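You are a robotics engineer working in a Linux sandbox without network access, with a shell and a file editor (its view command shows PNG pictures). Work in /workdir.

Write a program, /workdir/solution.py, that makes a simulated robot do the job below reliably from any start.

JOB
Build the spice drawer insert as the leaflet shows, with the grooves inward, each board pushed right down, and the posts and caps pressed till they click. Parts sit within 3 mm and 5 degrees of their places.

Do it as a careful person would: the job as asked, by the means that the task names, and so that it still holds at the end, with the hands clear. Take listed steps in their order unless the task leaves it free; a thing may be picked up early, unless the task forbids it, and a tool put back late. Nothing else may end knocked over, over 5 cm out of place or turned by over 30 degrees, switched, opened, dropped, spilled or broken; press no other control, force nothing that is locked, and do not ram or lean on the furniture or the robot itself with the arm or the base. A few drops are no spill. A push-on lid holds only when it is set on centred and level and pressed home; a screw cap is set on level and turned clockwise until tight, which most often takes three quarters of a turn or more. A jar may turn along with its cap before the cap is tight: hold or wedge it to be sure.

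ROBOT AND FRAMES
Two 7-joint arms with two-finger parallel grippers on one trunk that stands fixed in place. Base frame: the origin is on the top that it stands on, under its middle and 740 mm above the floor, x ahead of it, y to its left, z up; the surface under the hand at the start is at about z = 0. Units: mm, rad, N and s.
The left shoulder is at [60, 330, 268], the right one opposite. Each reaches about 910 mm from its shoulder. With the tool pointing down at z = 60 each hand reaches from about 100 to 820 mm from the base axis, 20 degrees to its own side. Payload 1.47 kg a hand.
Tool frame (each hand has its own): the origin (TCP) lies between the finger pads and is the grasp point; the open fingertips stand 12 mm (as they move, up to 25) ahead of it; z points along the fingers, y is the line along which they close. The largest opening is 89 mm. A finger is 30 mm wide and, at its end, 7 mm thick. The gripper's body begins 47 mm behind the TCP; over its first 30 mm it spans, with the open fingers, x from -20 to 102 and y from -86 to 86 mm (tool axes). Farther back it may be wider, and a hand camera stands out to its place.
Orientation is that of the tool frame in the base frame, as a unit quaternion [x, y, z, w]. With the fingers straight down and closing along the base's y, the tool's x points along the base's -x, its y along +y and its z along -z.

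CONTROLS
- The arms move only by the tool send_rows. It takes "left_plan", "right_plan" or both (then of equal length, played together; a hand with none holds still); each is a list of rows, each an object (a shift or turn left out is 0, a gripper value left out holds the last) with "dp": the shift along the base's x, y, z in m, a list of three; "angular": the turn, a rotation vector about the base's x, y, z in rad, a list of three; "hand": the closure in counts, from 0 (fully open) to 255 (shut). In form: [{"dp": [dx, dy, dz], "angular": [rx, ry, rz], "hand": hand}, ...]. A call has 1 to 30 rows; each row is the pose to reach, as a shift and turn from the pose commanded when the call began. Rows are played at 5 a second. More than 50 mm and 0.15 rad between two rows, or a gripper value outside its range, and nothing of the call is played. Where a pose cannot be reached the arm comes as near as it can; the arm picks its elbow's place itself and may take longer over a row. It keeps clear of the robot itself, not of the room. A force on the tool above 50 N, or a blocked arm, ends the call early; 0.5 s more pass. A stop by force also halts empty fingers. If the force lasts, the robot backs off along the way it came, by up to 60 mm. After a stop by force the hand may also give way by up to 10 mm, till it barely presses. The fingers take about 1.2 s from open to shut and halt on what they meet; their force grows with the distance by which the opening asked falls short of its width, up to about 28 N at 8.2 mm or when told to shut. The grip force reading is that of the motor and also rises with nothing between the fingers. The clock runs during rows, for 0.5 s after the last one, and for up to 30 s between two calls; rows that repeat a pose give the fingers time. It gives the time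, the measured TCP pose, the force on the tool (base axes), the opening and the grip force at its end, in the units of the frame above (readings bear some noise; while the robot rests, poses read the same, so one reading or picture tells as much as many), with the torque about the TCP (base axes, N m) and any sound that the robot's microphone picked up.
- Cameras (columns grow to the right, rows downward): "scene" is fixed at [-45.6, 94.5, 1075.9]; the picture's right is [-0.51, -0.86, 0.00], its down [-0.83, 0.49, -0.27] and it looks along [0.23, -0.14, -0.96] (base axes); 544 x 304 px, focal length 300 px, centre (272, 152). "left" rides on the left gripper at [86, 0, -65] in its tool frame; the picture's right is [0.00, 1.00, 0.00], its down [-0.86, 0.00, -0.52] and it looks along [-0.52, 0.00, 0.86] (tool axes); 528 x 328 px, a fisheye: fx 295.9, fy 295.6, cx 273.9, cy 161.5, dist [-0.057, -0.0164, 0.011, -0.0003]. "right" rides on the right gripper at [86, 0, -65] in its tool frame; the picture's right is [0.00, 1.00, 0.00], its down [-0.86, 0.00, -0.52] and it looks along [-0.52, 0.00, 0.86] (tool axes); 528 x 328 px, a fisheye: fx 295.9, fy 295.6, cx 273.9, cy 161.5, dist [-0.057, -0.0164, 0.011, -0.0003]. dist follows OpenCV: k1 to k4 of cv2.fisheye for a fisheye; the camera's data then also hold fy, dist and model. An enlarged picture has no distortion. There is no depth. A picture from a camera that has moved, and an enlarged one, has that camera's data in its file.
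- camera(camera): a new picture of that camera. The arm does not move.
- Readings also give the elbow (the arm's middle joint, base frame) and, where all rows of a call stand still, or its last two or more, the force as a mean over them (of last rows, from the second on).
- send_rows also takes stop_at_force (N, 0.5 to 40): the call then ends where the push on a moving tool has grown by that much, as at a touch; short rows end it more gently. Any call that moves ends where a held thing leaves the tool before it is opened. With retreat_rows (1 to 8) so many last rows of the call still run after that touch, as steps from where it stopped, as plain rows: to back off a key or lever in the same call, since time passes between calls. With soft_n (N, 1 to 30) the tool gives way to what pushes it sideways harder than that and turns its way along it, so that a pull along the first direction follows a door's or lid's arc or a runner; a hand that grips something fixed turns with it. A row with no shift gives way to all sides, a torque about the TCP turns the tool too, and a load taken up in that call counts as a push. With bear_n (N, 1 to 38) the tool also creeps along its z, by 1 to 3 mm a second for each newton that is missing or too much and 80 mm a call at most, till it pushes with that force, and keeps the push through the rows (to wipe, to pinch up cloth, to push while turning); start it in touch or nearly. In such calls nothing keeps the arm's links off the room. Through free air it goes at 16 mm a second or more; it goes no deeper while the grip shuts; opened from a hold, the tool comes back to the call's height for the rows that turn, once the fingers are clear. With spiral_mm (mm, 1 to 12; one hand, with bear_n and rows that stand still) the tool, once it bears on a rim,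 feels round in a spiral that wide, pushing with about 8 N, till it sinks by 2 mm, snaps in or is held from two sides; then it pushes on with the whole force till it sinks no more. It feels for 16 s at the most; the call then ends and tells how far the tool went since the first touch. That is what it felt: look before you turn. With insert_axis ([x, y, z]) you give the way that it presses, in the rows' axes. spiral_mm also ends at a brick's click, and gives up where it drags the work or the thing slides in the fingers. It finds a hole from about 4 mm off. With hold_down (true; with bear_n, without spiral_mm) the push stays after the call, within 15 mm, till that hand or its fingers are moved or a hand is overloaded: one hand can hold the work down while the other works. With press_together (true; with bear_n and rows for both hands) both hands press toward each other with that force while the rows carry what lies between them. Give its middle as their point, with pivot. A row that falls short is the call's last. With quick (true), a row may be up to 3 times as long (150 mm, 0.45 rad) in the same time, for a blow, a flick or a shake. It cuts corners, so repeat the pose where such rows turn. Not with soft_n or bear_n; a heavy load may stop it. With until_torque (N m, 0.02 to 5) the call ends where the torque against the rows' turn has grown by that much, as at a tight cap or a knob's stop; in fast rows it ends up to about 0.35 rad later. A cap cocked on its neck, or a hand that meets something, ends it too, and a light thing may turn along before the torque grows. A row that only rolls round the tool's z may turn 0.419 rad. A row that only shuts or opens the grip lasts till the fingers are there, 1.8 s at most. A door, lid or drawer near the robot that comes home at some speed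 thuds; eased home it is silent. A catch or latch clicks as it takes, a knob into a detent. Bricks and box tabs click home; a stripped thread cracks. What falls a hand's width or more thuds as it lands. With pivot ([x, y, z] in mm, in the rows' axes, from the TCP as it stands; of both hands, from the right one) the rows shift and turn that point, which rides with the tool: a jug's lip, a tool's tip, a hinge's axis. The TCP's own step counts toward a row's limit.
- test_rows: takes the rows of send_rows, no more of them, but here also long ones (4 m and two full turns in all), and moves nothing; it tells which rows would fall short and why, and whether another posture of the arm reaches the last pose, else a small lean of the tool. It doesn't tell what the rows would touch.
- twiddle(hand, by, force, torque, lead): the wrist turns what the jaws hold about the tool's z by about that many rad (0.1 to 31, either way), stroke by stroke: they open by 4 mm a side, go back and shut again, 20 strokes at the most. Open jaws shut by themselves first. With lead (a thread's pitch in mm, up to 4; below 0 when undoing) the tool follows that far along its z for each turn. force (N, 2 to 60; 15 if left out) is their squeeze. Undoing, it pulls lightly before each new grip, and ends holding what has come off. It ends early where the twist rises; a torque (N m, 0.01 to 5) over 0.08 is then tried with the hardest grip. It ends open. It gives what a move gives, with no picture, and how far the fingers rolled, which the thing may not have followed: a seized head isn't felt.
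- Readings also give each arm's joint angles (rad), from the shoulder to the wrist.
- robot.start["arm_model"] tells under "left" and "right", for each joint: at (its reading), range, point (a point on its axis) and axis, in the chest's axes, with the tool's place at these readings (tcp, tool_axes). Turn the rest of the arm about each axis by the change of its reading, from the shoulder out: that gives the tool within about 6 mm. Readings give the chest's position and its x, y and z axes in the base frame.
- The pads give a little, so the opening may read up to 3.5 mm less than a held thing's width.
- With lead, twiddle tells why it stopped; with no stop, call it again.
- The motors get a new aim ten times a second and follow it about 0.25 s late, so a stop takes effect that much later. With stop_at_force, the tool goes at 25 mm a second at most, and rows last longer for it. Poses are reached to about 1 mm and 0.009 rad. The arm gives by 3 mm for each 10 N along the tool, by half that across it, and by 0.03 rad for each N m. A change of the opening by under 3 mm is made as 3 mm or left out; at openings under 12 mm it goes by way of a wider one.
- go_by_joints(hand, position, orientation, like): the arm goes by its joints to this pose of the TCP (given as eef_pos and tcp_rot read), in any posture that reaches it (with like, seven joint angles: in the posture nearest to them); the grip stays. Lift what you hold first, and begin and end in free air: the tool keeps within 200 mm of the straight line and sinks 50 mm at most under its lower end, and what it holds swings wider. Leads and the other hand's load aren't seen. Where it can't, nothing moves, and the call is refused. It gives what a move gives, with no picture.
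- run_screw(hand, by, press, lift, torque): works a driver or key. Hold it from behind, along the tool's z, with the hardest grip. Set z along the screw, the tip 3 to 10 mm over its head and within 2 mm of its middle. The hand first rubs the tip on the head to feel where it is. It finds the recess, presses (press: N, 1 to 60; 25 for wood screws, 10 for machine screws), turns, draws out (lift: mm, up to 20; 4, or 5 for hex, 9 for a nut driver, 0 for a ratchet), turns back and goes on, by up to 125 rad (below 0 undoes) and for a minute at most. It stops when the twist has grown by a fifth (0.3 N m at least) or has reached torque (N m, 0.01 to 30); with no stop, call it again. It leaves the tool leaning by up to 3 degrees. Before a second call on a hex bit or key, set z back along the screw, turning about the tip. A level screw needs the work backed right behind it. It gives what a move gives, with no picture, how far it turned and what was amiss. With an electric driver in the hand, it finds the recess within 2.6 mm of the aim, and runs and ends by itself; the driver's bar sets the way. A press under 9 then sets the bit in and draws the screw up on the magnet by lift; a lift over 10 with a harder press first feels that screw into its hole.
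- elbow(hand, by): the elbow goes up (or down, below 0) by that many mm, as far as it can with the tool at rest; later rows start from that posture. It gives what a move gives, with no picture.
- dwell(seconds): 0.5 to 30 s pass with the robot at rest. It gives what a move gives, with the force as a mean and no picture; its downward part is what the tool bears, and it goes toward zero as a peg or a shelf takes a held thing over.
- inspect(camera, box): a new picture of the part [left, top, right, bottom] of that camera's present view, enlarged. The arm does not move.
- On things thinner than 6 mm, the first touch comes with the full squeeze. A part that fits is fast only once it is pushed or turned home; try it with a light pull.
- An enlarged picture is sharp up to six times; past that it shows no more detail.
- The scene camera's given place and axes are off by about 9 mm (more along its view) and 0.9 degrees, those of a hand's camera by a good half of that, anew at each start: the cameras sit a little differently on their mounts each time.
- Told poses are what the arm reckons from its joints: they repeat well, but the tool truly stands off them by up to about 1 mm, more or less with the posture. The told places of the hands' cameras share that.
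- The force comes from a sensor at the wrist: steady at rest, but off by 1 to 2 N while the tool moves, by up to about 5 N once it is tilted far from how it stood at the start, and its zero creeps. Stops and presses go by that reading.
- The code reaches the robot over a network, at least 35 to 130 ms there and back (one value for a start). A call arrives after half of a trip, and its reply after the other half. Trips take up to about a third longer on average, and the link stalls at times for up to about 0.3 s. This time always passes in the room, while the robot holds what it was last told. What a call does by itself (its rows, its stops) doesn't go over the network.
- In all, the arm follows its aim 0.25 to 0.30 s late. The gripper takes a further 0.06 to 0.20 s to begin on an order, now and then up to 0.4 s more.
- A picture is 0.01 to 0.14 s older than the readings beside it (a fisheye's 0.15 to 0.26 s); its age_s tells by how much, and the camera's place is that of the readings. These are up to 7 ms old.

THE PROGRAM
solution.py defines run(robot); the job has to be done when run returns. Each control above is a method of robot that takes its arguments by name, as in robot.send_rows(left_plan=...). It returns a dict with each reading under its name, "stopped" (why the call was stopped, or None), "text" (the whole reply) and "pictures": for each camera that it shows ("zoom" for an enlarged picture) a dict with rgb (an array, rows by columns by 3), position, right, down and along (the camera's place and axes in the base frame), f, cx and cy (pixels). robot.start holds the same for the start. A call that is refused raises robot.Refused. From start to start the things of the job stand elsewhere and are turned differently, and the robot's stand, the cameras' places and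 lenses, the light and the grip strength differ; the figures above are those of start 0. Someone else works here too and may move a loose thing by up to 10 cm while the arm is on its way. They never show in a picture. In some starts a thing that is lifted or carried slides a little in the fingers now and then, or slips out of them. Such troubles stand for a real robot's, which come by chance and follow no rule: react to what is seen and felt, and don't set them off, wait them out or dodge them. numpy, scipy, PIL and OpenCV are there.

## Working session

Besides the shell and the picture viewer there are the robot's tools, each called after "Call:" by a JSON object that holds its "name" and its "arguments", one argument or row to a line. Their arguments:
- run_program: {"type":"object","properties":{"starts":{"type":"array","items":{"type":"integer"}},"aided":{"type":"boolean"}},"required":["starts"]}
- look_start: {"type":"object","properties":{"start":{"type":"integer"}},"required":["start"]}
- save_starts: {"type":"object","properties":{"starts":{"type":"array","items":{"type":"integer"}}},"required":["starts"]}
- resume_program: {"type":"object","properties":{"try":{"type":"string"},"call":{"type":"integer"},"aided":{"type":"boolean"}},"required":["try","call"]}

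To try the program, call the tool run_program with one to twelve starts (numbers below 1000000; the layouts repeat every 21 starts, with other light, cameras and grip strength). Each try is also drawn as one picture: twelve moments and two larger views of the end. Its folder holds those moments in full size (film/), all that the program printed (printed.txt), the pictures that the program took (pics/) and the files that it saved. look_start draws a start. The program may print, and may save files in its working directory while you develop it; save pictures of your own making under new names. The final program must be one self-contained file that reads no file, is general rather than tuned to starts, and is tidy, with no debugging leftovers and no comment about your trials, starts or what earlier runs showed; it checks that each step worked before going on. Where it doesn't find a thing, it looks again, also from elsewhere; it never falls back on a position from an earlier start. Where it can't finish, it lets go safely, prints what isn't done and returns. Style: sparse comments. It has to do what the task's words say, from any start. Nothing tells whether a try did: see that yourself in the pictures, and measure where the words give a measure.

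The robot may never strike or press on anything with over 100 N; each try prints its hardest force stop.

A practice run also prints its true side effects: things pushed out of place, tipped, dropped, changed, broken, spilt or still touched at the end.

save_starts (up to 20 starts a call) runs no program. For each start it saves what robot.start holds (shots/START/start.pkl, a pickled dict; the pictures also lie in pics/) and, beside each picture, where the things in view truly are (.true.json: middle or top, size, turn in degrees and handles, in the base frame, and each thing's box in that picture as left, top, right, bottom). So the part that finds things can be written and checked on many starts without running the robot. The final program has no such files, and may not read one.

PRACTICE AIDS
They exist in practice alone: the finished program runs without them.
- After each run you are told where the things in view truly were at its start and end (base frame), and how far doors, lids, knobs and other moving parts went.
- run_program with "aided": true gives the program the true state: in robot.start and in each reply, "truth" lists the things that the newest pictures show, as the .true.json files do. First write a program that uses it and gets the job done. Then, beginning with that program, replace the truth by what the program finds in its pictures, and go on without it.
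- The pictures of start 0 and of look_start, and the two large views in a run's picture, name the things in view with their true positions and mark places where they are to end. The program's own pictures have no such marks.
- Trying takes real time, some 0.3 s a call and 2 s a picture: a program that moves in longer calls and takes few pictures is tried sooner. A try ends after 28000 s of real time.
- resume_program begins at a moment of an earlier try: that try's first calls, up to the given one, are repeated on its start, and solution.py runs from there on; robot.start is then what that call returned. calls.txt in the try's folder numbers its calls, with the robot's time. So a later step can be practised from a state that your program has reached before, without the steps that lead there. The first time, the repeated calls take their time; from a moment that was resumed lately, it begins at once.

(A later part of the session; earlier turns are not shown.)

View /workdir/tmp/s.png

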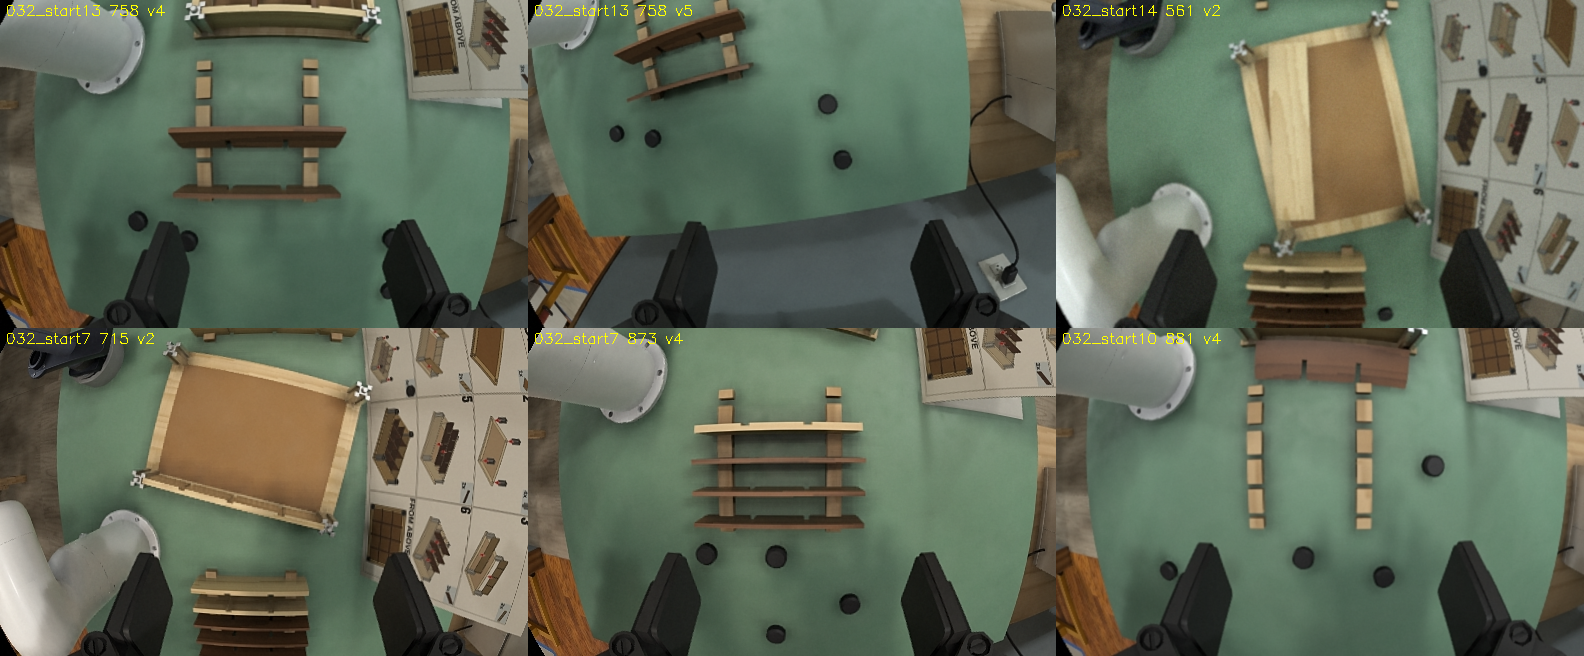

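```bash
cd /workdir && wc -l src/*.py && cat src/a_core.py src/d_arm.py
```

```text
  201 src/a_core.py
  257 src/b_see.py
  216 src/c_parts.py
  175 src/d_arm.py
   81 src/e_room.py
  679 src/f_job.py
 1609 total
"""Builds the spice drawer insert: posts, sides, dividers and caps, in the leaflet's order."""
import collections
import contextlib
import copy
import functools
import itertools

import cv2
import numpy as np
from scipy.ndimage import gaussian_filter1d
from scipy.spatial.transform import Rotation

DOWN = np.diag([-1.0, 1.0, -1.0])
LENS = np.array([[0.0, -0.8561, -0.5168, 86.2], [1.0, 0.0, 0.0, 0.0],
                 [0.0, -0.5168, 0.8561, -64.6], [0.0, 0.0, 0.0, 1.0]])
MOUNT_PRIOR = (0.5, 0.5, 0.5, 0.25, 0.25, 0.25)
TIP = 25.3


class Trouble(Exception):
    """A step did not go as planned."""


class Short(Trouble):
    """An arm could not follow its path."""


class Lost(Trouble):
    """A part is not where it was last seen."""


# ---------------------------------------------------------------- geometry

def rot(axis, deg):
    return Rotation.from_euler(axis, deg, degrees=True).as_matrix()


def frame(p=(0, 0, 0), R=None):
    T = np.eye(4)
    T[:3, 3] = p
    if R is not None:
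        T[:3, :3] = R
    return T


def flat(x, y, yaw=0.0, z=0.0):
    return frame((x, y, z), rot('z', yaw))


def inv(T):
    return frame(-T[:3, :3].T @ T[:3, 3], T[:3, :3].T)


def apply(T, P):
    return np.asarray(P, float) @ T[:3, :3].T + T[:3, 3]


def moved(T, dx=0.0, dy=0.0, dz=0.0):
    return frame((dx, dy, dz)) @ T


def at_height(T, z):
    return moved(T, dz=z - T[2, 3])


def twist(v):
    """Frame from a shift in mm and a rotation vector in mrad."""
    return frame(v[:3], Rotation.from_rotvec(np.asarray(v[3:6]) / 1000).as_matrix())


def gap(A, B):
    """Shift and rotation vector that take A to B."""
    return B[:3, 3] - A[:3, 3], Rotation.from_matrix(B[:3, :3] @ A[:3, :3].T).as_rotvec()


def near(A, B, mm, deg):
    d, w = gap(A, B)
    return norm(d) <= mm and norm(w) <= np.radians(deg)


def blend(A, B, t):
    d, w = gap(A, B)
    return frame(A[:3, 3] + t * d, Rotation.from_rotvec(t * w).as_matrix() @ A[:3, :3])


def nudged(T, v):
    """T shifted by v[:3] and turned about its own origin by the rotation vector v[3:]."""
    return frame(T[:3, 3] + v[:3], Rotation.from_rotvec(v[3:]).as_matrix() @ T[:3, :3])


def fill(path, step, turn):
    """Poses along a path, after its first one, at most a step and a turn apart."""
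    poses = []
    for A, B in zip(path, path[1:]):
        d, w = gap(A, B)
        n = int(np.ceil(max(norm(d) / step, norm(w) / turn) - 1e-6))
        poses += [blend(A, B, k / n) for k in range(1, n + 1)]
    return poses


def thinned(path, n):
    return [path[k] for k in np.unique(np.linspace(0, len(path) - 1, n).round().astype(int))]


def norm(v):
    return np.linalg.norm(v, axis=-1)


def wrap(deg, period=360.0):
    return (deg + period / 2) % period - period / 2


def yaw_of(T):
    return np.degrees(np.arctan2(T[1, 0], T[0, 0]))


def wrist(yaw, lean=0.0):
    """Tool axes; a positive lean raises the camera's side."""
    return rot('z', yaw) @ rot('y', lean) @ DOWN


def wrist_angles(T):
    """Yaw and lean of a tool whose jaws close level."""
    yaw = np.degrees(np.arctan2(-T[0, 1], T[1, 1]))
    z = rot('z', -yaw) @ T[:3, 2]
    return yaw, np.degrees(np.arctan2(-z[0], -z[2]))


def eye_pose(eye, yaw, lean):
    R = wrist(yaw, lean)
    return frame(np.asarray(eye, float) - R @ LENS[:3, 3], R)


def view_pose(point, dist, yaw, lean, above=6.0):
    """Tool pose from which the point shows a little above the picture's middle."""
    R = wrist(yaw, lean)
    a = np.radians(above)
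    return frame(np.asarray(point, float) - R @ apply(LENS, (0, -dist * np.sin(a), dist * np.cos(a))), R)


def within(T, P, a, b):
    q = apply(inv(T), P)
    return (np.abs(q[..., 0]) < a) & (np.abs(q[..., 1]) < b)


def box(lo, hi):
    lo, hi = np.array(lo, float), np.array(hi, float)
    return frame((lo + hi) / 2), np.abs(hi - lo) / 2


def posed(T, boxes):
    return [(T @ B, half) for B, half in boxes]


def skin(boxes, step):
    """Points on the faces of the boxes."""
    points = []
    for T, half in boxes:
        P = np.stack(np.meshgrid(*(np.linspace(-h, h, int(2 * h / step) + 2) for h in half)), -1).reshape(-1, 3)
        points.append(apply(T, P[(np.abs(P) > half - 1e-6).any(1)]))
    return np.concatenate(points)


def hidden(eye, P, boxes, grow=0.0):
    """Which points lie behind one of the boxes as seen from the eye."""
    out = np.zeros(P.shape[:-1], bool)
    for T, half in boxes:
        o = (eye - T[:3, 3]) @ T[:3, :3]
        d = (P - eye) @ T[:3, :3]
        d = np.where(np.abs(d) < 1e-9, 1e-9, d)
        a, b = (-half - grow - o) / d, (half + grow - o) / d
        near, far = np.minimum(a, b).max(-1), np.maximum(a, b).min(-1)
        out |= (near < far) & (far > 0) & (near < 1)
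    return out


def tip_reach(width):
    return float(np.interp(width, [0, 25, 47, 68, 89], [24.6, TIP, 23.6, 19.2, 12.3]))


def finger_boxes(width):
    tip, y, boxes = tip_reach(width), width / 2, []
    for s in (1, -1):
        boxes += [box((-16.5, s * y, tip - 42), (16.5, s * (y + 7), tip)),
                  box((-8, s * y, tip - 42), (8, s * (y + 13), tip - 11)),
                  box((-17, s * y, tip - 62), (17, s * (y + 19), tip - 36)),
                  box((-17, s * y, tip - 95), (17, s * min(y + 53, 87), tip - 58))]
    return boxes


@functools.lru_cache
def hand_points(width):
    """Points on the fingers, the gripper, its camera and the wrist."""
    body = [box((-30, -56, -62), (30, 56, -35)), box((-41, -56, -152), (41, 56, -60)), box((-60, -25, -118), (-30, 25, -73)),
            box((38, -30, -125), (116, 30, -62)), box((60, -30, -62), (104, 30, -44))]
    return np.r_[skin(finger_boxes(width), 7), skin(body, 10), skin([box((-46, -46, -292), (46, 46, -150))], 16)]


RING = np.array([rot('z', a) @ ((76, 0, -247) + rot('y', b) @ (52, 0, 0)) for a in range(0, 360, 8) for b in range(0, 360, 20)])


# ---------------------------------------------------------------- arms

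class Arm:
    """One arm: keeps track of the commanded pose and turns paths into rows."""

    def __init__(self, robot, name):
        self.robot, self.name = robot, name
        self.side = 1 if name == 'left' else -1
        self.shoulder = np.add(robot.start['chest position'], robot.start['arm_model'][name]['point'][0])
        self.camera = Camera()
        self.offset, self.looks = np.zeros(6), 0
        self.tare = np.zeros(3)
        self.load, self.parked, self.clicked = None, False, False
        self.read(robot.start)
        self.aim = self.pose

    def read(self, reply):
        key = self.name + '_'
        self.reading = frame(reply[key + 'eef_pos'], Rotation.from_quat(reply[key + 'tcp_rot']).as_matrix())
        self.pose = nudged(self.reading, self.offset)
        self.force = np.array(reply[key + 'ft_force'], float) - self.tare
        self.torque = np.array(reply[key + 'wrist_torque'], float)
        self.width = float(reply[key + 'grip_width'])
        self.joints = np.array(reply[key + 'joint angles'], float)
        self.elbow = np.array(reply[key + 'elbow'], float)
        self.clicked |= 'snap' in reply['text']
        self.resting = False

    def rows(self, poses, hand=None):
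        rows = []
        for T in poses:
            d, w = gap(self.aim, T)
            rows.append({'dp': (d / 1000).tolist(), 'angular': w.tolist()})
            if hand is not None:
                rows[-1]['hand'] = round(float(np.clip((88.7 - hand) / 0.3495, 0, 255)))
        return {self.name + '_plan': rows}

    def send(self, poses, hand=None, **options):
        """Plays one call; returns whether it ended at a touch that was asked for."""
        try:
            reply = self.robot.send_rows(**self.rows(poses, hand), **options)
        except self.robot.Refused as why:
            raise Trouble(f'a move was refused: {why}') from None
        self.read(reply)
        stop = reply['stopped'] or ''
        short = 'out of reach' in reply['text']
        self.aim = self.pose if stop or short or 'bear_n' in options else poses[-1]
        if self.load and ('left the tool' in stop or self.width < self.load.kind.width / 3):
            name, self.load = self.load.kind.name, None
            raise Lost(f'a {name} slipped out of the fingers')
        if 'left the tool' in stop:
            return self.follow(poses[-1:], 14, hand=hand)
        if short:
            raise Short(f'the {self.name} arm fell short')
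        if stop and 'as much as was asked' not in stop:
            raise Trouble(stop)
        return bool(stop)

    def follow(self, path, step=36.0, turn=0.14, hand=None, **options):
        """Moves along straight lines through the poses; True where a touch ended it."""
        poses = fill([self.aim] + list(path), step, turn) or [self.aim]
        for chunk in np.array_split(np.arange(len(poses)), -(-len(poses) // 22)):
            if self.send([poses[k] for k in chunk], hand, **options):
                return True
        d, w = gap(self.aim, self.pose)
        if norm(self.force) < 3:
            self.aim = blend(self.aim, self.pose, 1.0 if norm(d) > 2.5 or norm(w) > 0.02 else 0.25)
        return False

    def reaches(self, path, hand=None):
        """True if the arm can follow the path, False if it cannot take its last pose at all, else None."""
        try:
            text = self.robot.test_rows(**self.rows(path, hand))['text']
        except self.robot.Refused:
            return None
        return True if 'every row is in reach' in text else False if 'no clear posture' in text else None

    def points(self, T, opening):
        """Points on the hand and on the ring where the forearm may end: on the shoulder's side, unless the tool leans far."""
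        inward = np.cross(np.cross((0, 0, 1), apply(T, (0, 0, -247)) - self.shoulder), T[:3, 2]) @ T[:3, :3]
        ring = RING[(RING[:, :2] @ inward[:2] > -10 * norm(inward)) | (RING @ T[2, :3] < 247 * -T[2, 2] - 75)]
        return apply(T, np.r_[hand_points(round(opening)), ring])

    def rise(self, height):
        with contextlib.suppress(Short):
            self.follow([moved(self.aim, dz=height)], 14)

    def open_to(self, width):
        self.send([self.aim], hand=width)

    def shut(self):
        self.send([self.aim], hand=-1)

    def jump(self, T, like):
        """Goes by the joints to a pose in free air, in the posture nearest to the given one."""
        try:
            reply = self.robot.go_by_joints(hand=self.name, position=T[:3, 3].tolist(), like=list(like),
                                            orientation=Rotation.from_matrix(T[:3, :3]).as_quat().tolist())
        except self.robot.Refused:
            return False
        self.read(reply)
        self.aim = self.pose
        return not reply['stopped']

    def rest(self):
        if not self.resting:
            self.read(self.robot.dwell(seconds=0.5))
            self.resting = True

    def look(self):
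        """A picture at rest; it also ties the arm's readings to the frame in which the cameras are told."""
        self.rest()
        view = View(self.robot.camera(camera=self.name)['pictures'][self.name], self.camera, self.width)
        self.looks += 1
        change = (np.concatenate(gap(self.reading, view.tool)) - self.offset) / min(self.looks, 6)
        self.offset = self.offset + change
        self.pose, self.aim = view.tool, nudged(self.aim, change)
        return view

    def zoom(self, view, P, margin=8):
        """An enlarged picture of the part of the view that holds the points, or None."""
        uv = view.px(P)
        uv = uv[view.inside(uv, -margin)]
        if not len(uv):
            return None
        half = min(max(np.ptp(uv, axis=0).max() / 2 + margin, 36), 160)
        mid = np.clip((uv.min(0) + uv.max(0)) / 2, half, view.size - 1 - half)
        reply = self.robot.inspect(camera=self.name, box=[int(v) for v in (*(mid - half), *(mid + half))])
        return View(reply['pictures']['zoom'], self.camera, self.width)

    def bearing(self, T):
        """How far the wrist is turned from where the camera faces the shoulder, which is the end of its range."""
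        x, y = T[:2, 3] - self.shoulder[:2]
        return (wrist_angles(T)[0] - np.degrees(np.arctan2(y, x))) % 360

    def swing(self, A, B, delay=0.0):
        """Poses from A to B that keep off the arm's column and turn the wrist the way that its range allows.

        The delay is the share of the way, at each end, on which the tool doesn't turn.
        """
        (yaw0, lean0), (yaw1, lean1) = wrist_angles(A), wrist_angles(B)
        (x0, y0), (x1, y1) = A[:2, 3] - self.shoulder[:2], B[:2, 3] - self.shoulder[:2]
        turn = self.bearing(B) - self.bearing(A) + wrap(np.degrees(np.arctan2(y1, x1) - np.arctan2(y0, x0)))
        n = int(max(max(abs(turn), abs(lean1 - lean0)) / 7 / (1 - 2 * delay), norm(B[:3, 3] - A[:3, 3]) / 30)) + 1
        poses = []
        for t in np.arange(1, n) / n:
            s = np.clip((t - delay) / (1 - 2 * delay), 0, 1)
            T = frame(blend(A, B, t)[:3, 3], wrist(yaw0 + s * turn, lean0 + s * (lean1 - lean0)))
            poses.append(self.outward(T, min(250, self.radius(A) + 10 * n * t, self.radius(B) + 10 * n * (1 - t))))
        return [A] + poses + [B]

    def radius(self, T):
        """How far the nearer of fingertips and wrist is from the column."""
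        return norm(apply(T, ((0, 0, TIP), (0, 0, -247)))[:, :2] - self.shoulder[:2]).min()

    def outward(self, T, radius):
        out = apply(T, (0, 0, -100))[:2] - self.shoulder[:2]
        return moved(T, *(out / norm(out) * max(0, radius - self.radius(T))))

    def strain(self, T):
        """A cost for how awkward the pose is; infinite where it is plainly out of reach."""
        out = apply(T, (0, 0, -247)) - self.shoulder
        twisted = abs(self.bearing(T) - 180)
        if norm(out) > 725 or norm(out[:2]) < 130 or twisted > 168:
            return np.inf
        return 0.5 * (twisted / 90) ** 3 + max(0, norm(out) - 620) / 25 + max(0, 260 - norm(out[:2])) / 40

    def wound(self):
        return bool((np.abs(self.joints[:5:2]) > (2.4, 1.75, 1.75)).any())

    def lift_elbow(self):
        if self.elbow[2] < 400:
            self.read(self.robot.elbow(hand=self.name, by=300))
```

```bash
cd /workdir && cat src/b_see.py
```

```text
# ---------------------------------------------------------------- pictures

class Camera:
    """What is learnt about a hand camera: how it sits on its mount and how it shows the table's colour."""

    def __init__(self):
        self.mount = np.zeros(6)
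        self.table = None


class View:
    """A hand camera's picture, with the tool pose that it was taken from."""

    def __init__(self, pic, camera, width):
        self.rgb = np.asarray(pic['rgb'], np.float32)
        u, _, v = np.linalg.svd(np.array([pic['right'], pic['down'], pic['along']], float).T)
        self.told = frame(pic['position'], u @ v)
        self.tool = self.told @ inv(LENS)
        self.dist = pic.get('dist') if pic.get('model') == 'fisheye' else None
        self.f = np.array([pic['f'], pic.get('fy') or pic['f']], float)
        self.c = np.array([pic['cx'], pic['cy']], float) - (0.0 if self.dist is None else 0.45)
        self.size = np.array(self.rgb.shape[1::-1])
        self.blockers = posed(self.tool, finger_boxes(width))
        self.camera, self.maps = camera, {}
        if camera.table is None:
            camera.table = self.table_colour()

    @property
    def cam(self):
        return self.told @ twist(self.camera.mount)

    @property
    def eye(self):
        return self.cam[:3, 3]

    def px(self, P, cam=None):
        cam = self.cam if cam is None else cam
        q = (np.asarray(P, float) - cam[:3, 3]) @ cam[:3, :3]
        if self.dist is None:
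            return self.c + self.f * q[..., :2] / np.maximum(q[..., 2:], 1e-3)
        r = np.maximum(np.hypot(q[..., 0], q[..., 1]), 1e-9)
        a = np.minimum(np.arctan2(r, q[..., 2]), 1.5)
        k, a2 = self.dist, a * a
        a = a * (1 + a2 * (k[0] + a2 * (k[1] + a2 * (k[2] + a2 * k[3]))))
        return self.c + self.f * q[..., :2] * (a / r)[..., None]

    def inside(self, uv, margin=1.0):
        ok = ((uv >= margin) & (uv <= self.size - 1 - margin)).all(-1)
        return ok if self.dist is None else ok & (norm(uv - self.c) < 285 - margin)

    def shows(self, P, margin=1.0, grow=2.0):
        P = np.asarray(P, float)
        return self.inside(self.px(P), margin) & ~hidden(self.eye, P, self.blockers, grow)

    def sample(self, image, uv):
        shape = uv.shape[:-1]
        uv = uv.reshape(-1, 2).astype(np.float32)
        n = len(uv)
        uv = np.concatenate([uv, np.zeros((1024 - n % 1024, 2), np.float32)]).reshape(-1, 1024, 2)
        out = cv2.remap(image, uv, None, cv2.INTER_LINEAR, borderMode=cv2.BORDER_REPLICATE)
        return out.reshape((-1,) + image.shape[2:])[:n].reshape(shape + image.shape[2:])

    def mean(self, kind, P):
        """The mean of a map over those of the points that show."""
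        P = np.asarray(P, float).reshape(-1, 3)
        P = P[self.shows(P)]
        return float(self.sample(self[kind], self.px(P)).mean()) if len(P) else np.nan

    def table_colour(self):
        P = grid((0, 600, -700, 380), 8.0, 0.0)
        c = np.log(self.sample(cv2.blur(self.rgb, (3, 3)), self.px(P))[self.shows(P)] + 2)
        c = c[c[:, 1] > np.percentile(c[:, 1], 25)]
        red = c[:, 0] - c[:, 1]
        return np.exp(np.median(c[np.abs(red - np.percentile(red, 15)) < 0.06], 0)).astype(np.float32)

    def __getitem__(self, kind):
        """A map of the picture, with the colours taken relative to the table's."""
        if not self.maps:
            rel = (self.rgb + 2) / self.camera.table
            r, g, b = np.log(cv2.GaussianBlur(rel, (0, 0), 0.7 if self.dist is not None else 1.5)).transpose(2, 0, 1)
            wood, grey = ramp(r - b, 0.14, 0.32), ramp((r + b) / 2 - g, 0.05, 0.14)
            table = (1 - wood) * (1 - grey)
            level = np.median(g[table > 0.8]) if (table > 0.8).mean() > 0.05 else 0.0
            dark, redness = ramp(level - g, 0.35, 0.7), r - g - 0.2 * (g - level)
            r, g, b = (rel / np.exp(level)).transpose(2, 0, 1)
            self.maps = dict(wood=wood, table=table, metal=grey * (1 - wood) * (1 - dark), black=grey * (1 - wood) * dark,
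                             bright=0.55 * r + 0.35 * g + 0.1 * b, timber=r - 0.75 * b, steel=3 * (b - 0.85 * g),
                             shade=-(r + g + b) / 3, pale=wood * (1 - dark), redness=redness, colour=np.dstack([r, g, b]))
        return np.ascontiguousarray(self.maps[kind], np.float32)


def ramp(x, lo, hi):
    return np.clip((x - lo) / (hi - lo), 0, 1)


def grid(area, res, z):
    x, y = np.meshgrid(np.arange(area[0], area[1], res), np.arange(area[2], area[3], res))
    return np.stack([x, y, np.full_like(x, z)], -1)


def around(T, r):
    return T[0, 3] - r, T[0, 3] + r, T[1, 3] - r, T[1, 3] + r


def rect(a, b, x=0.0, y=0.0):
    return np.array([(x - a, y - b), (x + a, y - b), (x + a, y + b), (x - a, y + b)], float)


def disc(r, n=24):
    a = np.arange(n) * 2 * np.pi / n
    return r * np.c_[np.cos(a), np.sin(a)]


def stencil(polygons, yaw, res, half):
    size = 2 * half + 1
    fine = np.zeros((4 * size, 4 * size), np.uint8)
    for p in polygons:
        uv = 4 * (p @ rot('z', yaw)[:2, :2].T / res + half) + 1.5
        cv2.fillPoly(fine, [np.round(16 * uv).astype(np.int32)], 255, shift=4)
    return cv2.resize(fine, (size, size), interpolation=cv2.INTER_AREA).astype(np.float32) / 255


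def match(image, seen, P, cores, rims, yaws, apart, count=1):
    """Places on a level grid where the image is high within all cores and low in all rims, as (score, pose)."""
    res = P[0, 1, 0] - P[0, 0, 0]
    half = int(max(norm(p).max() for p in cores + rims) / res) + 1
    seen = seen.astype(np.float32)
    best, turn = np.full(seen.shape, -1.0), np.zeros(seen.shape)

    def mean(kernel, unseen):
        weight = cv2.filter2D(seen, -1, kernel / kernel.sum(), borderType=cv2.BORDER_CONSTANT)
        total = cv2.filter2D(image * seen, -1, kernel / kernel.sum(), borderType=cv2.BORDER_CONSTANT)
        return np.where(weight > 0.5, total / np.maximum(weight, 0.5), unseen)

    for yaw in yaws:
        outside = 1 - stencil(cores, yaw, res, half)
        score = (np.min([mean(stencil([p], yaw, res, half), -9) for p in cores], 0)
                 - np.max([mean(stencil([p], yaw, res, half) * outside, 9) for p in rims], 0))
        turn, best = np.where(score > best, yaw, turn), np.maximum(score, best)
    found = []
    for _ in range(count):
        k = np.unravel_index(best.argmax(), best.shape)
        if best[k] > 0:
            found.append((float(best[k]), flat(P[k][0], P[k][1], turn[k], P[k][2])))
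        best[norm(P[..., :2] - P[k][:2]) < apart] = -1
    return found


def scan(view, kind, area, res, z, *args):
    P = grid(area, res, z)
    return match(view.sample(view[kind], view.px(P)), view.shows(P), P, *args)


class Outline:
    """Points on a thing's edges, with the edge's direction and the side on which the picture is higher."""

    def __init__(self, kind):
        self.kind = kind
        self.P, self.along, self.high = np.zeros((3, 0, 3))

    def line(self, a, b, high, step, trim=0.0):
        a, b = np.array(a, float), np.array(b, float)
        length = norm(b - a)
        n = max(1, round((length - 2 * trim) / step))
        t = trim + (np.arange(n) + 0.5) * (length - 2 * trim) / n
        along = np.tile((b - a) / length, (n, 1))
        self.P = np.r_[self.P, a + t[:, None] * along]
        self.along, self.high = np.r_[self.along, along], np.r_[self.high, np.tile(high, (n, 1))]
        return self

    def loop(self, polygon, z, step, sign=1, trim=0.0, skip=()):
        """The edges of a level, anticlockwise polygon; the picture is higher inside it if the sign is positive."""
        for k, (a, b) in enumerate(zip(polygon, np.roll(polygon, -1, 0))):
            if k not in skip:
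                self.line((*a, z), (*b, z), sign * np.array([a[1] - b[1], b[0] - a[0], 0]) / norm(b - a), step, trim)
        return self


def silhouette(kind, corners, eye):
    """The outline of a convex body as seen from the eye; the picture is higher inside it."""
    middle = corners.mean(0)
    axes = np.linalg.svd((middle - eye)[None])[2]
    q = (corners - eye) @ axes.T
    rim = corners[cv2.convexHull((q[:, 1:] / q[:, :1]).astype(np.float32), returnPoints=False)[:, 0]]
    outline = Outline(kind)
    for a, b in zip(rim, np.roll(rim, -1, 0)):
        n = np.cross(b - a, a - eye)
        outline.line(a, b, n * np.sign(n @ (middle - a)) / norm(n), 1.5)
    return outline


def find_edges(view, outline, T, reach, blockers=()):
    """Looks for each edge point within reach (mm) of its expected place.

    Gives the points tried, which of them were found, where in the picture, the normals there and pixels per mm.
    """
    P = apply(T, outline.P)
    uv = view.px(P)
    tried = np.flatnonzero(view.shows(P, 4, 1.0) & ~hidden(view.eye, P, blockers, 0.8))
    P, uv = P[tried], uv[tried]
    t = view.px(P + 0.1 * outline.along[tried] @ T[:3, :3].T) - uv
    t /= norm(t)[:, None] + 1e-9
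    n = np.c_[-t[:, 1], t[:, 0]]
    scale = ((view.px(P + 0.1 * outline.high[tried] @ T[:3, :3].T) - uv) * n).sum(1) / 0.1
    n, scale = n * np.sign(scale)[:, None], np.abs(scale)
    radius = np.clip(reach * scale, 1.5, 45)
    s = np.arange(-radius.max(initial=2) - 4, radius.max(initial=2) + 4, 0.5)
    xy = uv[:, None, None] + s[:, None, None] * n[:, None, None] + np.arange(-2.0, 3)[:, None] * t[:, None, None]
    slope = 2 * gaussian_filter1d(view.sample(view[outline.kind], xy).mean(2), 2 if view.dist is not None else 3, 1, order=1)
    slope = norm(slope) if outline.kind == 'colour' else slope
    peak = (slope >= np.roll(slope, 1, 1)) & (slope >= np.roll(slope, -1, 1)) & (np.abs(s) <= radius[:, None])
    k = (peak * np.sqrt(np.maximum(slope, 0)) * (1 - 0.5 * (s / radius[:, None]) ** 2)).argmax(1).clip(1, len(s) - 2)
    i = np.arange(len(k))
    a, b, c = slope[i, k - 1], slope[i, k], slope[i, k + 1]
    at = uv + n * (s[k] + 0.25 * np.clip((a - c) / np.minimum(a - 2 * b + c, -1e-9), -1, 1))[:, None]
    return tried, peak[i, k] & (b > 0.012) & view.inside(at, 2), at, n, scale


def fit(views, outline, T, free, reaches, blockers=(), camera=None):
    """Moves a thing (and the mount of a camera, if given) until its edges meet those in the pictures.

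    The free motions are indices into its own shift and turn. Gives the pose and the share of edge points that agree.
    """
    free, share = list(free), 0.0
    for reach in reaches:
        seen = [(view, *find_edges(view, outline, T, reach, blockers)) for view in views]
        if sum(ok.sum() for _, _, ok, *_ in seen) < 8:
            return T, 0.0

        def placed(x):
            v = np.zeros(6)
            v[free] = x[:len(free)]
            return T @ twist(v)

        def misses(x):
            out, Q = [], apply(placed(x), outline.P)
            for view, tried, ok, at, n, scale in seen:
                cam = view.told @ twist(x[-6:]) if camera else view.cam
                miss = ((view.px(Q[tried[ok]], cam) - at[ok]) * n[ok]).sum(1)
                out.append(miss / np.maximum(0.25 * reach * scale[ok], 0.4))
            return np.concatenate(out)

        x = np.r_[np.zeros(len(free)), camera.mount if camera else []]
        prior = np.r_[np.where(np.array(free) < 3, 0.5 / reach, 0.007), MOUNT_PRIOR if camera else []] ** 2
        miss = misses(x)
        J = np.stack([(misses(x + step) - miss) / 0.01 for step in 0.01 * np.eye(len(x))], 1)
        for k in range(8):
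            Jw = J / (1 + (miss / max(1, 4 - k)) ** 2)[:, None]
            x = x - np.linalg.solve(Jw.T @ J + np.diag(prior), Jw.T @ miss + prior * x)
            miss = misses(x)
        T = placed(x)
        if camera:
            camera.mount = x[-6:]
        share = (np.abs(miss) < 2).sum() / sum(len(tried) for _, tried, *_ in seen)
    return T, share
```

```bash
cd /workdir && cat src/c_parts.py src/e_room.py
```

```text
# ---------------------------------------------------------------- the parts

LEVEL = (0, 1, 5)
SOCKETS = np.array([(135, 95), (-135, 95), (-135, -95), (135, -95)], float)
BASE_TOP = 12.0
BASE_BODY = [box((-150, -110, -BASE_TOP), (150, 110, 0))]

BASE_EDGES = Outline('bright').loop(rect(150, 110), 0, 5, trim=2).loop(rect(128, 88), 0.3, 5, -1, trim=2)
for corner in SOCKETS:
    BASE_EDGES.loop(rect(6.4, 6.4, *corner), 0, 2.2, -1, trim=2)

Grasp = collections.namedtuple('Grasp', 'cost pose width opening')


def spot_base(view):
    found = scan(view, 'pale', (-60, 700, -560, 200), 5.0, BASE_TOP, [rect(150, 110)], [rect(168, 128)], range(0, 180, 3), 100)
    return found[0][1] if found and found[0][0] > 0.45 else None


def pinch(point, yaw, lean):
    """The tool pose that has the middle of the pads at the point."""
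    R = wrist(yaw, lean)
    return frame(point - 12 * R[:, 2], R)


def low_pinch(x, yaw, lean, tip=TIP):
    """The tool pose that takes a low thing at x with the pads' ends, just clear of what it lies on."""
    R = wrist(yaw, lean)
    T = frame((x, 0, 0) - R @ (-9 * np.clip(lean / 30, -1, 1), 0, tip - 7), R)
    return moved(T, dz=1.5 - apply(T, (-16 * np.sign(lean), 0, tip))[2])


class Thing:
    def __init__(self, kind, pose, doubt=0):
        self.kind, self.pose, self.doubt = kind, pose, doubt


class Board:
    """A kind of board. Its frame lies in the middle of the top edge, with x along it and y out of the grooved face."""
    hands = dict(left=4, right=0)

    def __init__(self, name, length, thick, height, holds, grooves=(), slots=()):
        self.name, self.length, self.width, self.height, self.grooves = name, length, thick, height, grooves
        a, b = length / 2, thick / 2
        self.body = [box((-a, -b, -height), (a, b, 0))]
        self.rest = frame((0, 0, height))
        self.turns = [flat(0, 0, yaw) for yaw in ((0,) if grooves else (0, 180))]
        self.grasps = [Grasp(cost + abs(lean) / 5, flat(0, 0, yaw) @ pinch((-x, 0, -10), 0, lean), thick, thick + 16)
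                       for cost, x in holds for lean in (0, 15, -15, 30) for yaw in ((0, 180) if grooves else (0,))]
        self.map = 'bright' if grooves else 'timber'
        self.plain = Outline(self.map).loop(rect(a, b), 0, 4, trim=1, skip=(1, 3)).loop(rect(a, b), 0, 0.5, trim=1, skip=(0, 2))
        self.edges = Outline(self.map)
        ends = [-a] + [x + s * 4.2 for x in slots for s in (-1, 1)] + [a]
        for x0, x1 in zip(ends[::2], ends[1::2]):
            top = rect((x1 - x0) / 2, b, (x0 + x1) / 2)
            self.edges.loop(top, 0, 0.6, trim=1, skip=(0, 2)).loop(top, 0, 2.5, trim=1, skip=(1, 2, 3) if grooves else (1, 3))
        if grooves:
            ends = [-a] + [x + s * 4.2 for x in grooves for s in (-1, 1)] + [a]
            for x0, x1 in zip(ends[::2], ends[1::2]):
                self.edges.line((x0, b, 0), (x1, b, 0), (0, -1, 0), 2.5, 1)
            for x in grooves:
                self.edges.loop(rect(4.2, 1.5, x, b - 1.5), 0, 0.4, -1, trim=0.7, skip=(2,))
        self.held = copy.copy(self.edges)
        self.held.kind = 'colour'

    def steps(self, view, T, shifts, margin):
        """How much the top's colour changes at either end, for each shift along the board; nan where an end is hidden."""
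        x = np.add.outer(shifts, np.outer((1, -1), self.length / 2 + np.array([-6 - margin, -3 - margin, -margin, margin, 14, 18])))
        P = apply(T, x[..., None] * (1, 0, 0))
        colours = view.sample(view['colour'], view.px(P))
        steps = norm(colours[:, :, 3:] - np.median(colours[:, :, :3], 2, keepdims=True)).min(2)
        return np.where(view.shows(P, 3).all(2), steps, np.nan)

    def spot(self, view, strip):
        """The pose of a board whose top is that strip, or None."""
        line = grid((-70, 70, 0, 1), 4.0, 0.0)
        if (view.mean('redness', apply(strip, line)) < 0.37) != bool(self.grooves):
            return None
        shifts = np.arange(60 - self.length / 2, self.length / 2 - 60)
        steps = gaussian_filter1d(np.nan_to_num(self.steps(view, strip, shifts, 2.0).min(1)), 1.5)
        return self.measure(view, strip @ frame((shifts[steps.argmax()], 0, 0)), 0.83) if steps.max() > 0.1 else None

    def measure(self, view, T, least=0.6):
        """The pose of the upright board, turned so that its grooves fit, or None."""
        T, _ = fit([view], self.plain if self.grooves else self.edges, T, LEVEL, (4, 2, 1.2))
        if self.grooves:
            notches = 0.0
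            for x, s in itertools.product(self.grooves, (1, -1)):
                notch = grid((x - 1.5, x + 1.6, s * 2.7 - 0.5, s * 2.7 + 0.6), 0.5, 0.0)
                before, at, after = (view.mean('bright', apply(T, notch + (dx, 0, 0))) for dx in (-9, 0, 9))
                notches += s * np.nan_to_num(before + after - 2 * at)
            if abs(notches) < 0.5:
                return None
            T = T @ flat(0, 0, 0 if notches > 0 else 180)
        T, share = fit([view], self.edges, T, LEVEL, (2.5, 1.5, 1))
        steps = self.steps(view, T, [0], 3.5)
        return T if share > least and (steps > 0.12).any() and not (steps < 0.12).any() else None


LONG_SIDE = Board('long side', 256, 8, 55, ((0, 0), (2, 25), (2, -40)), grooves=(-67.5, 0, 67.5))
SHORT_SIDE = Board('short side', 176, 8, 55, ((0, 12), (2, 35), (3, -20)), grooves=(-31.7, 31.7))
LONG_DIVIDER = Board('long divider', 266, 5, 50, ((0, 0), (2, 25)), slots=(-67.5, 0, 67.5))
SHORT_DIVIDER = Board('short divider', 186, 5, 50, ((0, 8), (2, 0)))
BOARDS = LONG_SIDE, SHORT_SIDE, LONG_DIVIDER, SHORT_DIVIDER


def spot_strips(view, area, known):
    """Frames on long narrow strips of wood at the height of a board's top, other than the known boxes."""
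    P = grid(area, 2.0, 52.0)
    image = view.sample(view['timber'], view.px(P))
    image = cv2.morphologyEx(cv2.GaussianBlur(image, (0, 0), 0.7), cv2.MORPH_TOPHAT, np.ones((7, 7)))
    free = cv2.erode((view.shows(P) & ~hidden(view.eye, P, known, 2)).astype(np.uint8), np.ones((5, 5)))
    image = np.sqrt(image) * free * view.sample(view['wood'], view.px(P))
    size, peaks, strips = int(norm(image.shape)), [], []
    for yaw in range(180):
        M = cv2.getRotationMatrix2D((image.shape[1] / 2, image.shape[0] / 2), yaw, 1)
        M[:, 2] += (size - np.array(image.shape[::-1])) / 2
        scores, back = cv2.blur(cv2.warpAffine(image, M, (size, size)), (81, 3)), cv2.invertAffineTransform(M)
        peaks += [(scores[v, u], yaw, *(P[0, 0, :2] + 2 * back @ (u, v, 1))) for v, u in enumerate(scores.argmax(1)) if scores[v, u] > 0.2]
    for _, yaw, x, y in sorted(peaks, reverse=True):
        if len(strips) < 12 and not any(within(T, (x, y, 0), 130, 14) for T in strips):
            strips.append(flat(x, y, yaw, 52))
    return strips


def spot_boards(view, area, base, known, kinds):
    """The upright boards within the area."""
    found = []
    for strip, kind in itertools.product(spot_strips(view, area, known), kinds):
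        z = kind.height + base[2, 3] * within(base, strip[:3, 3], 150, 110)
        T = kind.spot(view, moved(strip, *((strip[:3, 3] - view.eye) * (z - 52) / (52 - view.eye[2]))))
        if T is not None:
            found.append(Thing(kind, T))
    return found


class Small:
    """A post or a cap in one of its attitudes. Its frame lies under its middle, on what it rests on."""
    hands, rest = dict(left=3, right=0), np.eye(4)

    def spot(self, view, area, floor=0.0, count=6, res=2.0, yaws=None):
        found = scan(view, self.map, area, res, floor + self.top, self.cores, self.rims, yaws or self.yaws, self.apart, count)
        return [(score, at_height(T, floor)) for score, T in found if score > self.least]

    def corners(self, T, grow):
        return apply(T, skin([(B, half + grow) for B, half in self.body], 100))


class Standing(Small):
    """A post on its tenon."""
    name, map, width, top, apart, least = 'post', 'metal', 22, 67, 25, 0.45
    body = [box((-11, -11, 11), (11, 11, 67)), box((-6, -6, 0), (6, 6, 11)), box((-4, -4, 67), (4, 4, 75))]
    cores = [rect(4, 4)] + [rect(2.5, 2.5, x, y) for x in (8, -8) for y in (8, -8)]
    rims = [rect(2, 13, x, 0) for x in (16, -16)] + [rect(13, 2, 0, y) for y in (16, -16)]
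    yaws, rim, give = range(0, 90, 10), 11, 8
    turns = [flat(0, 0, yaw) for yaw in range(0, 360, 90)]
    grasps = [Grasp(abs(lean) / 12, pinch((0, 0, 50), 0, lean), 22, 38) for lean in (0, 15, -15, 30, -30, 45)]
    edges = Outline('steel')
    for x, y in rect(7.85, 7.85):
        edges.loop(rect(2.9, 2.9, x, y), 67, 0.5, trim=1)

    def measure(self, view, T):
        T, _ = fit([view], self.edges, T, LEVEL, (2.5, 1.5, 1), posed(T, self.body[2:]))
        Q, share = fit([view], self.edges, T, (0, 1, 2, 5), (1, 1), posed(T, self.body[2:]))
        return None if share < 0.6 else Q if near(T, Q, 4, 3) else T


class Lying(Small):
    """A post on its side, with x toward its stud."""
    name, map, width, top, apart, least = 'post', 'metal', 22, 20, 30, 0.6
    body = [box((-26, -11, 0), (29, 11, 22)), box((-37, -6, 5), (37, 6, 17))]
    cores = [rect(14, 10, x) for x in (-14, 14)]
    rims = [rect(30, 3, 0, y) for y in (22, -22)] + [rect(3, 14, x, 0) for x in (47, -47)]
    yaws = range(0, 180, 10)
    turns, hands = [np.eye(4)], dict(left=0.5, right=0)
    upright = frame((11, 0, 37), rot('y', -90))
    grasps = [Grasp(cost + extra, low_pinch(12, yaw, lean), 22, opening) for extra, opening in ((0, 42), (2, 32))
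              for cost, yaw, lean in ((0, 180, -30), (1, 180, -22), (3, 180, -14), (1, 0, 52), (2, 0, 60), (2, 0, 45))]
    grasps += [Grasp(abs(lean) / 12 + extra, low_pinch(0, yaw, lean), 22, opening) for extra, opening in ((1, 42), (3, 32))
               for yaw, lean in ((0, 0), (180, 0), (0, 25), (180, 25), (180, 50), (180, 60), (0, -15), (0, -30))]
    grasps += [Grasp(6 + abs(lean) / 12, low_pinch(0, yaw, lean, tip_reach(75)), 75, 87)
               for yaw in (90, -90) for lean in (0, 15, -15, 30, -30, -36, 45, 55, 62)]
    edges = Outline('steel').loop(rect(5.5, 5.6, -31.5), 16.8, 0.5, trim=1, skip=(1,))
    for y in (7.85, -7.85):
        edges.loop(rect(27.4, 2.9, 1.5, y), 22, 0.5, trim=1, skip=(0, 2))
        edges.line((-25, np.sign(y) * 10.75, 22), (28, np.sign(y) * 10.75, 22), (0, -np.sign(y), 0), 2.5)

    def spot(self, view, *args):
        tenon = grid((-36, -29.9, -5, 5.1), 1.0, 14.0)
        return [(score, max((T, T @ flat(0, 0, 180)), key=lambda Q: np.nan_to_num(view.mean('steel', apply(Q, tenon)))))
                for score, T in super().spot(view, *args)]

    def measure(self, view, T):
        rails = [box((-24.5, -9, 0), (27.5, 9, 20))]
        fits = [fit([view], self.edges, Q, LEVEL, (4, 2.5, 1.5, 0.8, 0.6), posed(Q, rails)) for Q in (T, T @ flat(0, 0, 180))]
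        (_, worse), (T, share) = sorted(fits, key=lambda f: f[1])
        return T if share > max(0.6, worse + 0.08) else None


class Cap(Small):
    name, map, width, top, apart, least = 'cap', 'black', 27, 11, 25, 0.5
    body = [box((-13, -13, 0), (13, 13, 15))]
    cores, rims, yaws, rim, give = [disc(11)], [disc(22)], (0,), 8, 3
    turns = [flat(0, 0, yaw) for yaw in range(0, 360, 15)]
    grasps = [Grasp(abs(lean) / 12 + extra, low_pinch(0, 0, lean), 27, opening)
              for extra, opening in ((0, 43), (2, 35)) for lean in (0, 15, -15, 30, -30, 45)]
    shape = np.concatenate([np.c_[disc(r, 48), np.full(48, z)] for r, z in ((13.5, 0), (13.5, 11), (10.5, 15))])

    def measure(self, view, T):
        T, share = fit([view], silhouette('shade', self.shape, apply(inv(T), view.eye)), T, (0, 1), (4, 2.5, 1.5, 0.8))
        return T if share > 0.6 else None


STANDING, LYING, CAP = Standing(), Lying(), Cap()


# ---------------------------------------------------------------- room to move

ROOM = (-320, 960, -1000, 800)
TABLE = (-70, 650, -770, 405)
POLE, WALL, TALL = (-15, 0), -790.0, 900.0
MARGINS = (2, 6, 12)


def floor_map(views, kind, P):
    """The highest value that any of the views shows at each point, and which points show at all."""
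    values = np.array([np.where(view.shows(P, 3), view.sample(view[kind], view.px(P)), -1) for view in views]).max(0)
    return np.maximum(values, 0).astype(np.float32), values >= 0


def spot_leaflet(views, base):
    """The frame in the middle of the foot of the leaflet's stand, with x pointing behind it, or None."""
    T = None
    for res, yaws in ((6.0, np.arange(-60, 61, 4)), (3.0, np.arange(-3, 3.5, 0.75))):
        P = grid((0, 800, -800, 440) if T is None else around(T, 260), res, 2.0)
        table, seen = floor_map(views, 'table', P)
        seen &= ~within(base, P, 156, 116) & (np.abs(P[..., 0] - 300) < 350)
        cores = [rect(res, 70, res, y) for y in (-140, 0, 140)] + [rect(25, 200, 25)]
        rims = [rect(1.5 * res, 210, -1.5 * res)] + [rect(20, res, 20, s * (210 + res)) for s in (1, -1)]
        found = match(1 - table, seen, P, cores, rims, yaws + (0 if T is None else yaw_of(T)), 50)
        if not found:
            return T
        T = found[0][1]
    return T


def ground_heights(arms, views=(), base=None):
    """Heights of the wall, the robot's feet and, as far as the views show them, the racks and the leaflet's stand."""
    P = grid(ROOM, 2.0, 0.0)
    heights = np.zeros(P.shape[:2], np.float32)
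    if views:
        Q = grid(TABLE, 4.0, 5.0) + (1, 1, 0)
        racks = (floor_map(views, 'table', Q)[0] < 0.5) & (floor_map(views, 'wood', Q)[0] > 0.5) & ~within(base, Q, 156, 116)
        racks = cv2.morphologyEx(racks.repeat(2, 0).repeat(2, 1).astype(np.uint8), cv2.MORPH_OPEN, np.ones((3, 3)))
        heights[(TABLE[2] - ROOM[2]) // 2:, (TABLE[0] - ROOM[0]) // 2:][:racks.shape[0], :racks.shape[1]] = 20 * racks
        leaflet = spot_leaflet(views, base)
        if leaflet is not None:
            under = within(leaflet @ frame((97, 0, 0)), P, 99, 214)
            heights[under] = np.clip(12 + 1.75 * apply(inv(leaflet), P[under])[:, 0], 10, 268)
    for arm in arms:
        heights[norm(P[..., :2] - arm.shoulder[:2]) < 63] = 180
    heights[norm(P[..., :2] - POLE) < 52] = 90
    heights[(norm(P[..., :2] - POLE) < 24) | (P[..., 1] < WALL)] = TALL
    return heights


class Relief:
    """The heights of all that stands on the table, widened by each of the margins."""

    def __init__(self, ground, boxes):
        tops = np.zeros_like(ground)
        for P in sorted((skin([b], 1000) for b in boxes), key=lambda P: P[:, 2].max()):
            hull = cv2.convexHull(np.round(8 * (P[:, :2] - ROOM[::2])).astype(np.int32))
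            cv2.fillConvexPoly(tops, hull, P[:, 2].max(), shift=4)
        heights = np.maximum(ground, tops)
        self.maps = {m: cv2.dilate(heights, cv2.getStructuringElement(cv2.MORPH_ELLIPSE, (m + 1, m + 1))) for m in MARGINS}

    def depth(self, P, margin):
        """How far the points would have to rise to be clear."""
        heights = self.maps[margin]
        k = np.clip(np.round((P[:, :2] - ROOM[::2]) / 2).astype(int), 0, np.array(heights.shape[::-1]) - 1)
        return float((heights[k[:, 1], k[:, 0]] - P[:, 2]).max())

    def crowding(self, P):
        """A cost for how tight the place of the points is; infinite where they don't fit."""
        return next((cost for margin, cost in zip(MARGINS[::-1], (0, 0.5, 3)) if self.depth(P, margin) < -0.5), np.inf)

    def over(self, poses, points):
        """The poses, raised so that the points of each pass over all that lies between, or None."""
        depths = np.array([[self.depth(P, margin) for margin in (12, 2)] for P in points])
        depths[:2] *= depths[:2] < (np.inf, 300)
        z = [T[2, 3] for T in poses] + np.maximum(np.where(depths[:, 0] < 300, *depths.T) + 15, 0)
        z = np.maximum(z, np.maximum(np.r_[z[1:], 0], np.r_[0, z[:-1]]) - 10)
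        z = np.minimum(np.maximum.accumulate(z), np.maximum.accumulate(z[::-1])[::-1])
        return [at_height(T, height) for T, height in zip(poses, z)] + poses[-1:] if z.max() < 480 else None
```

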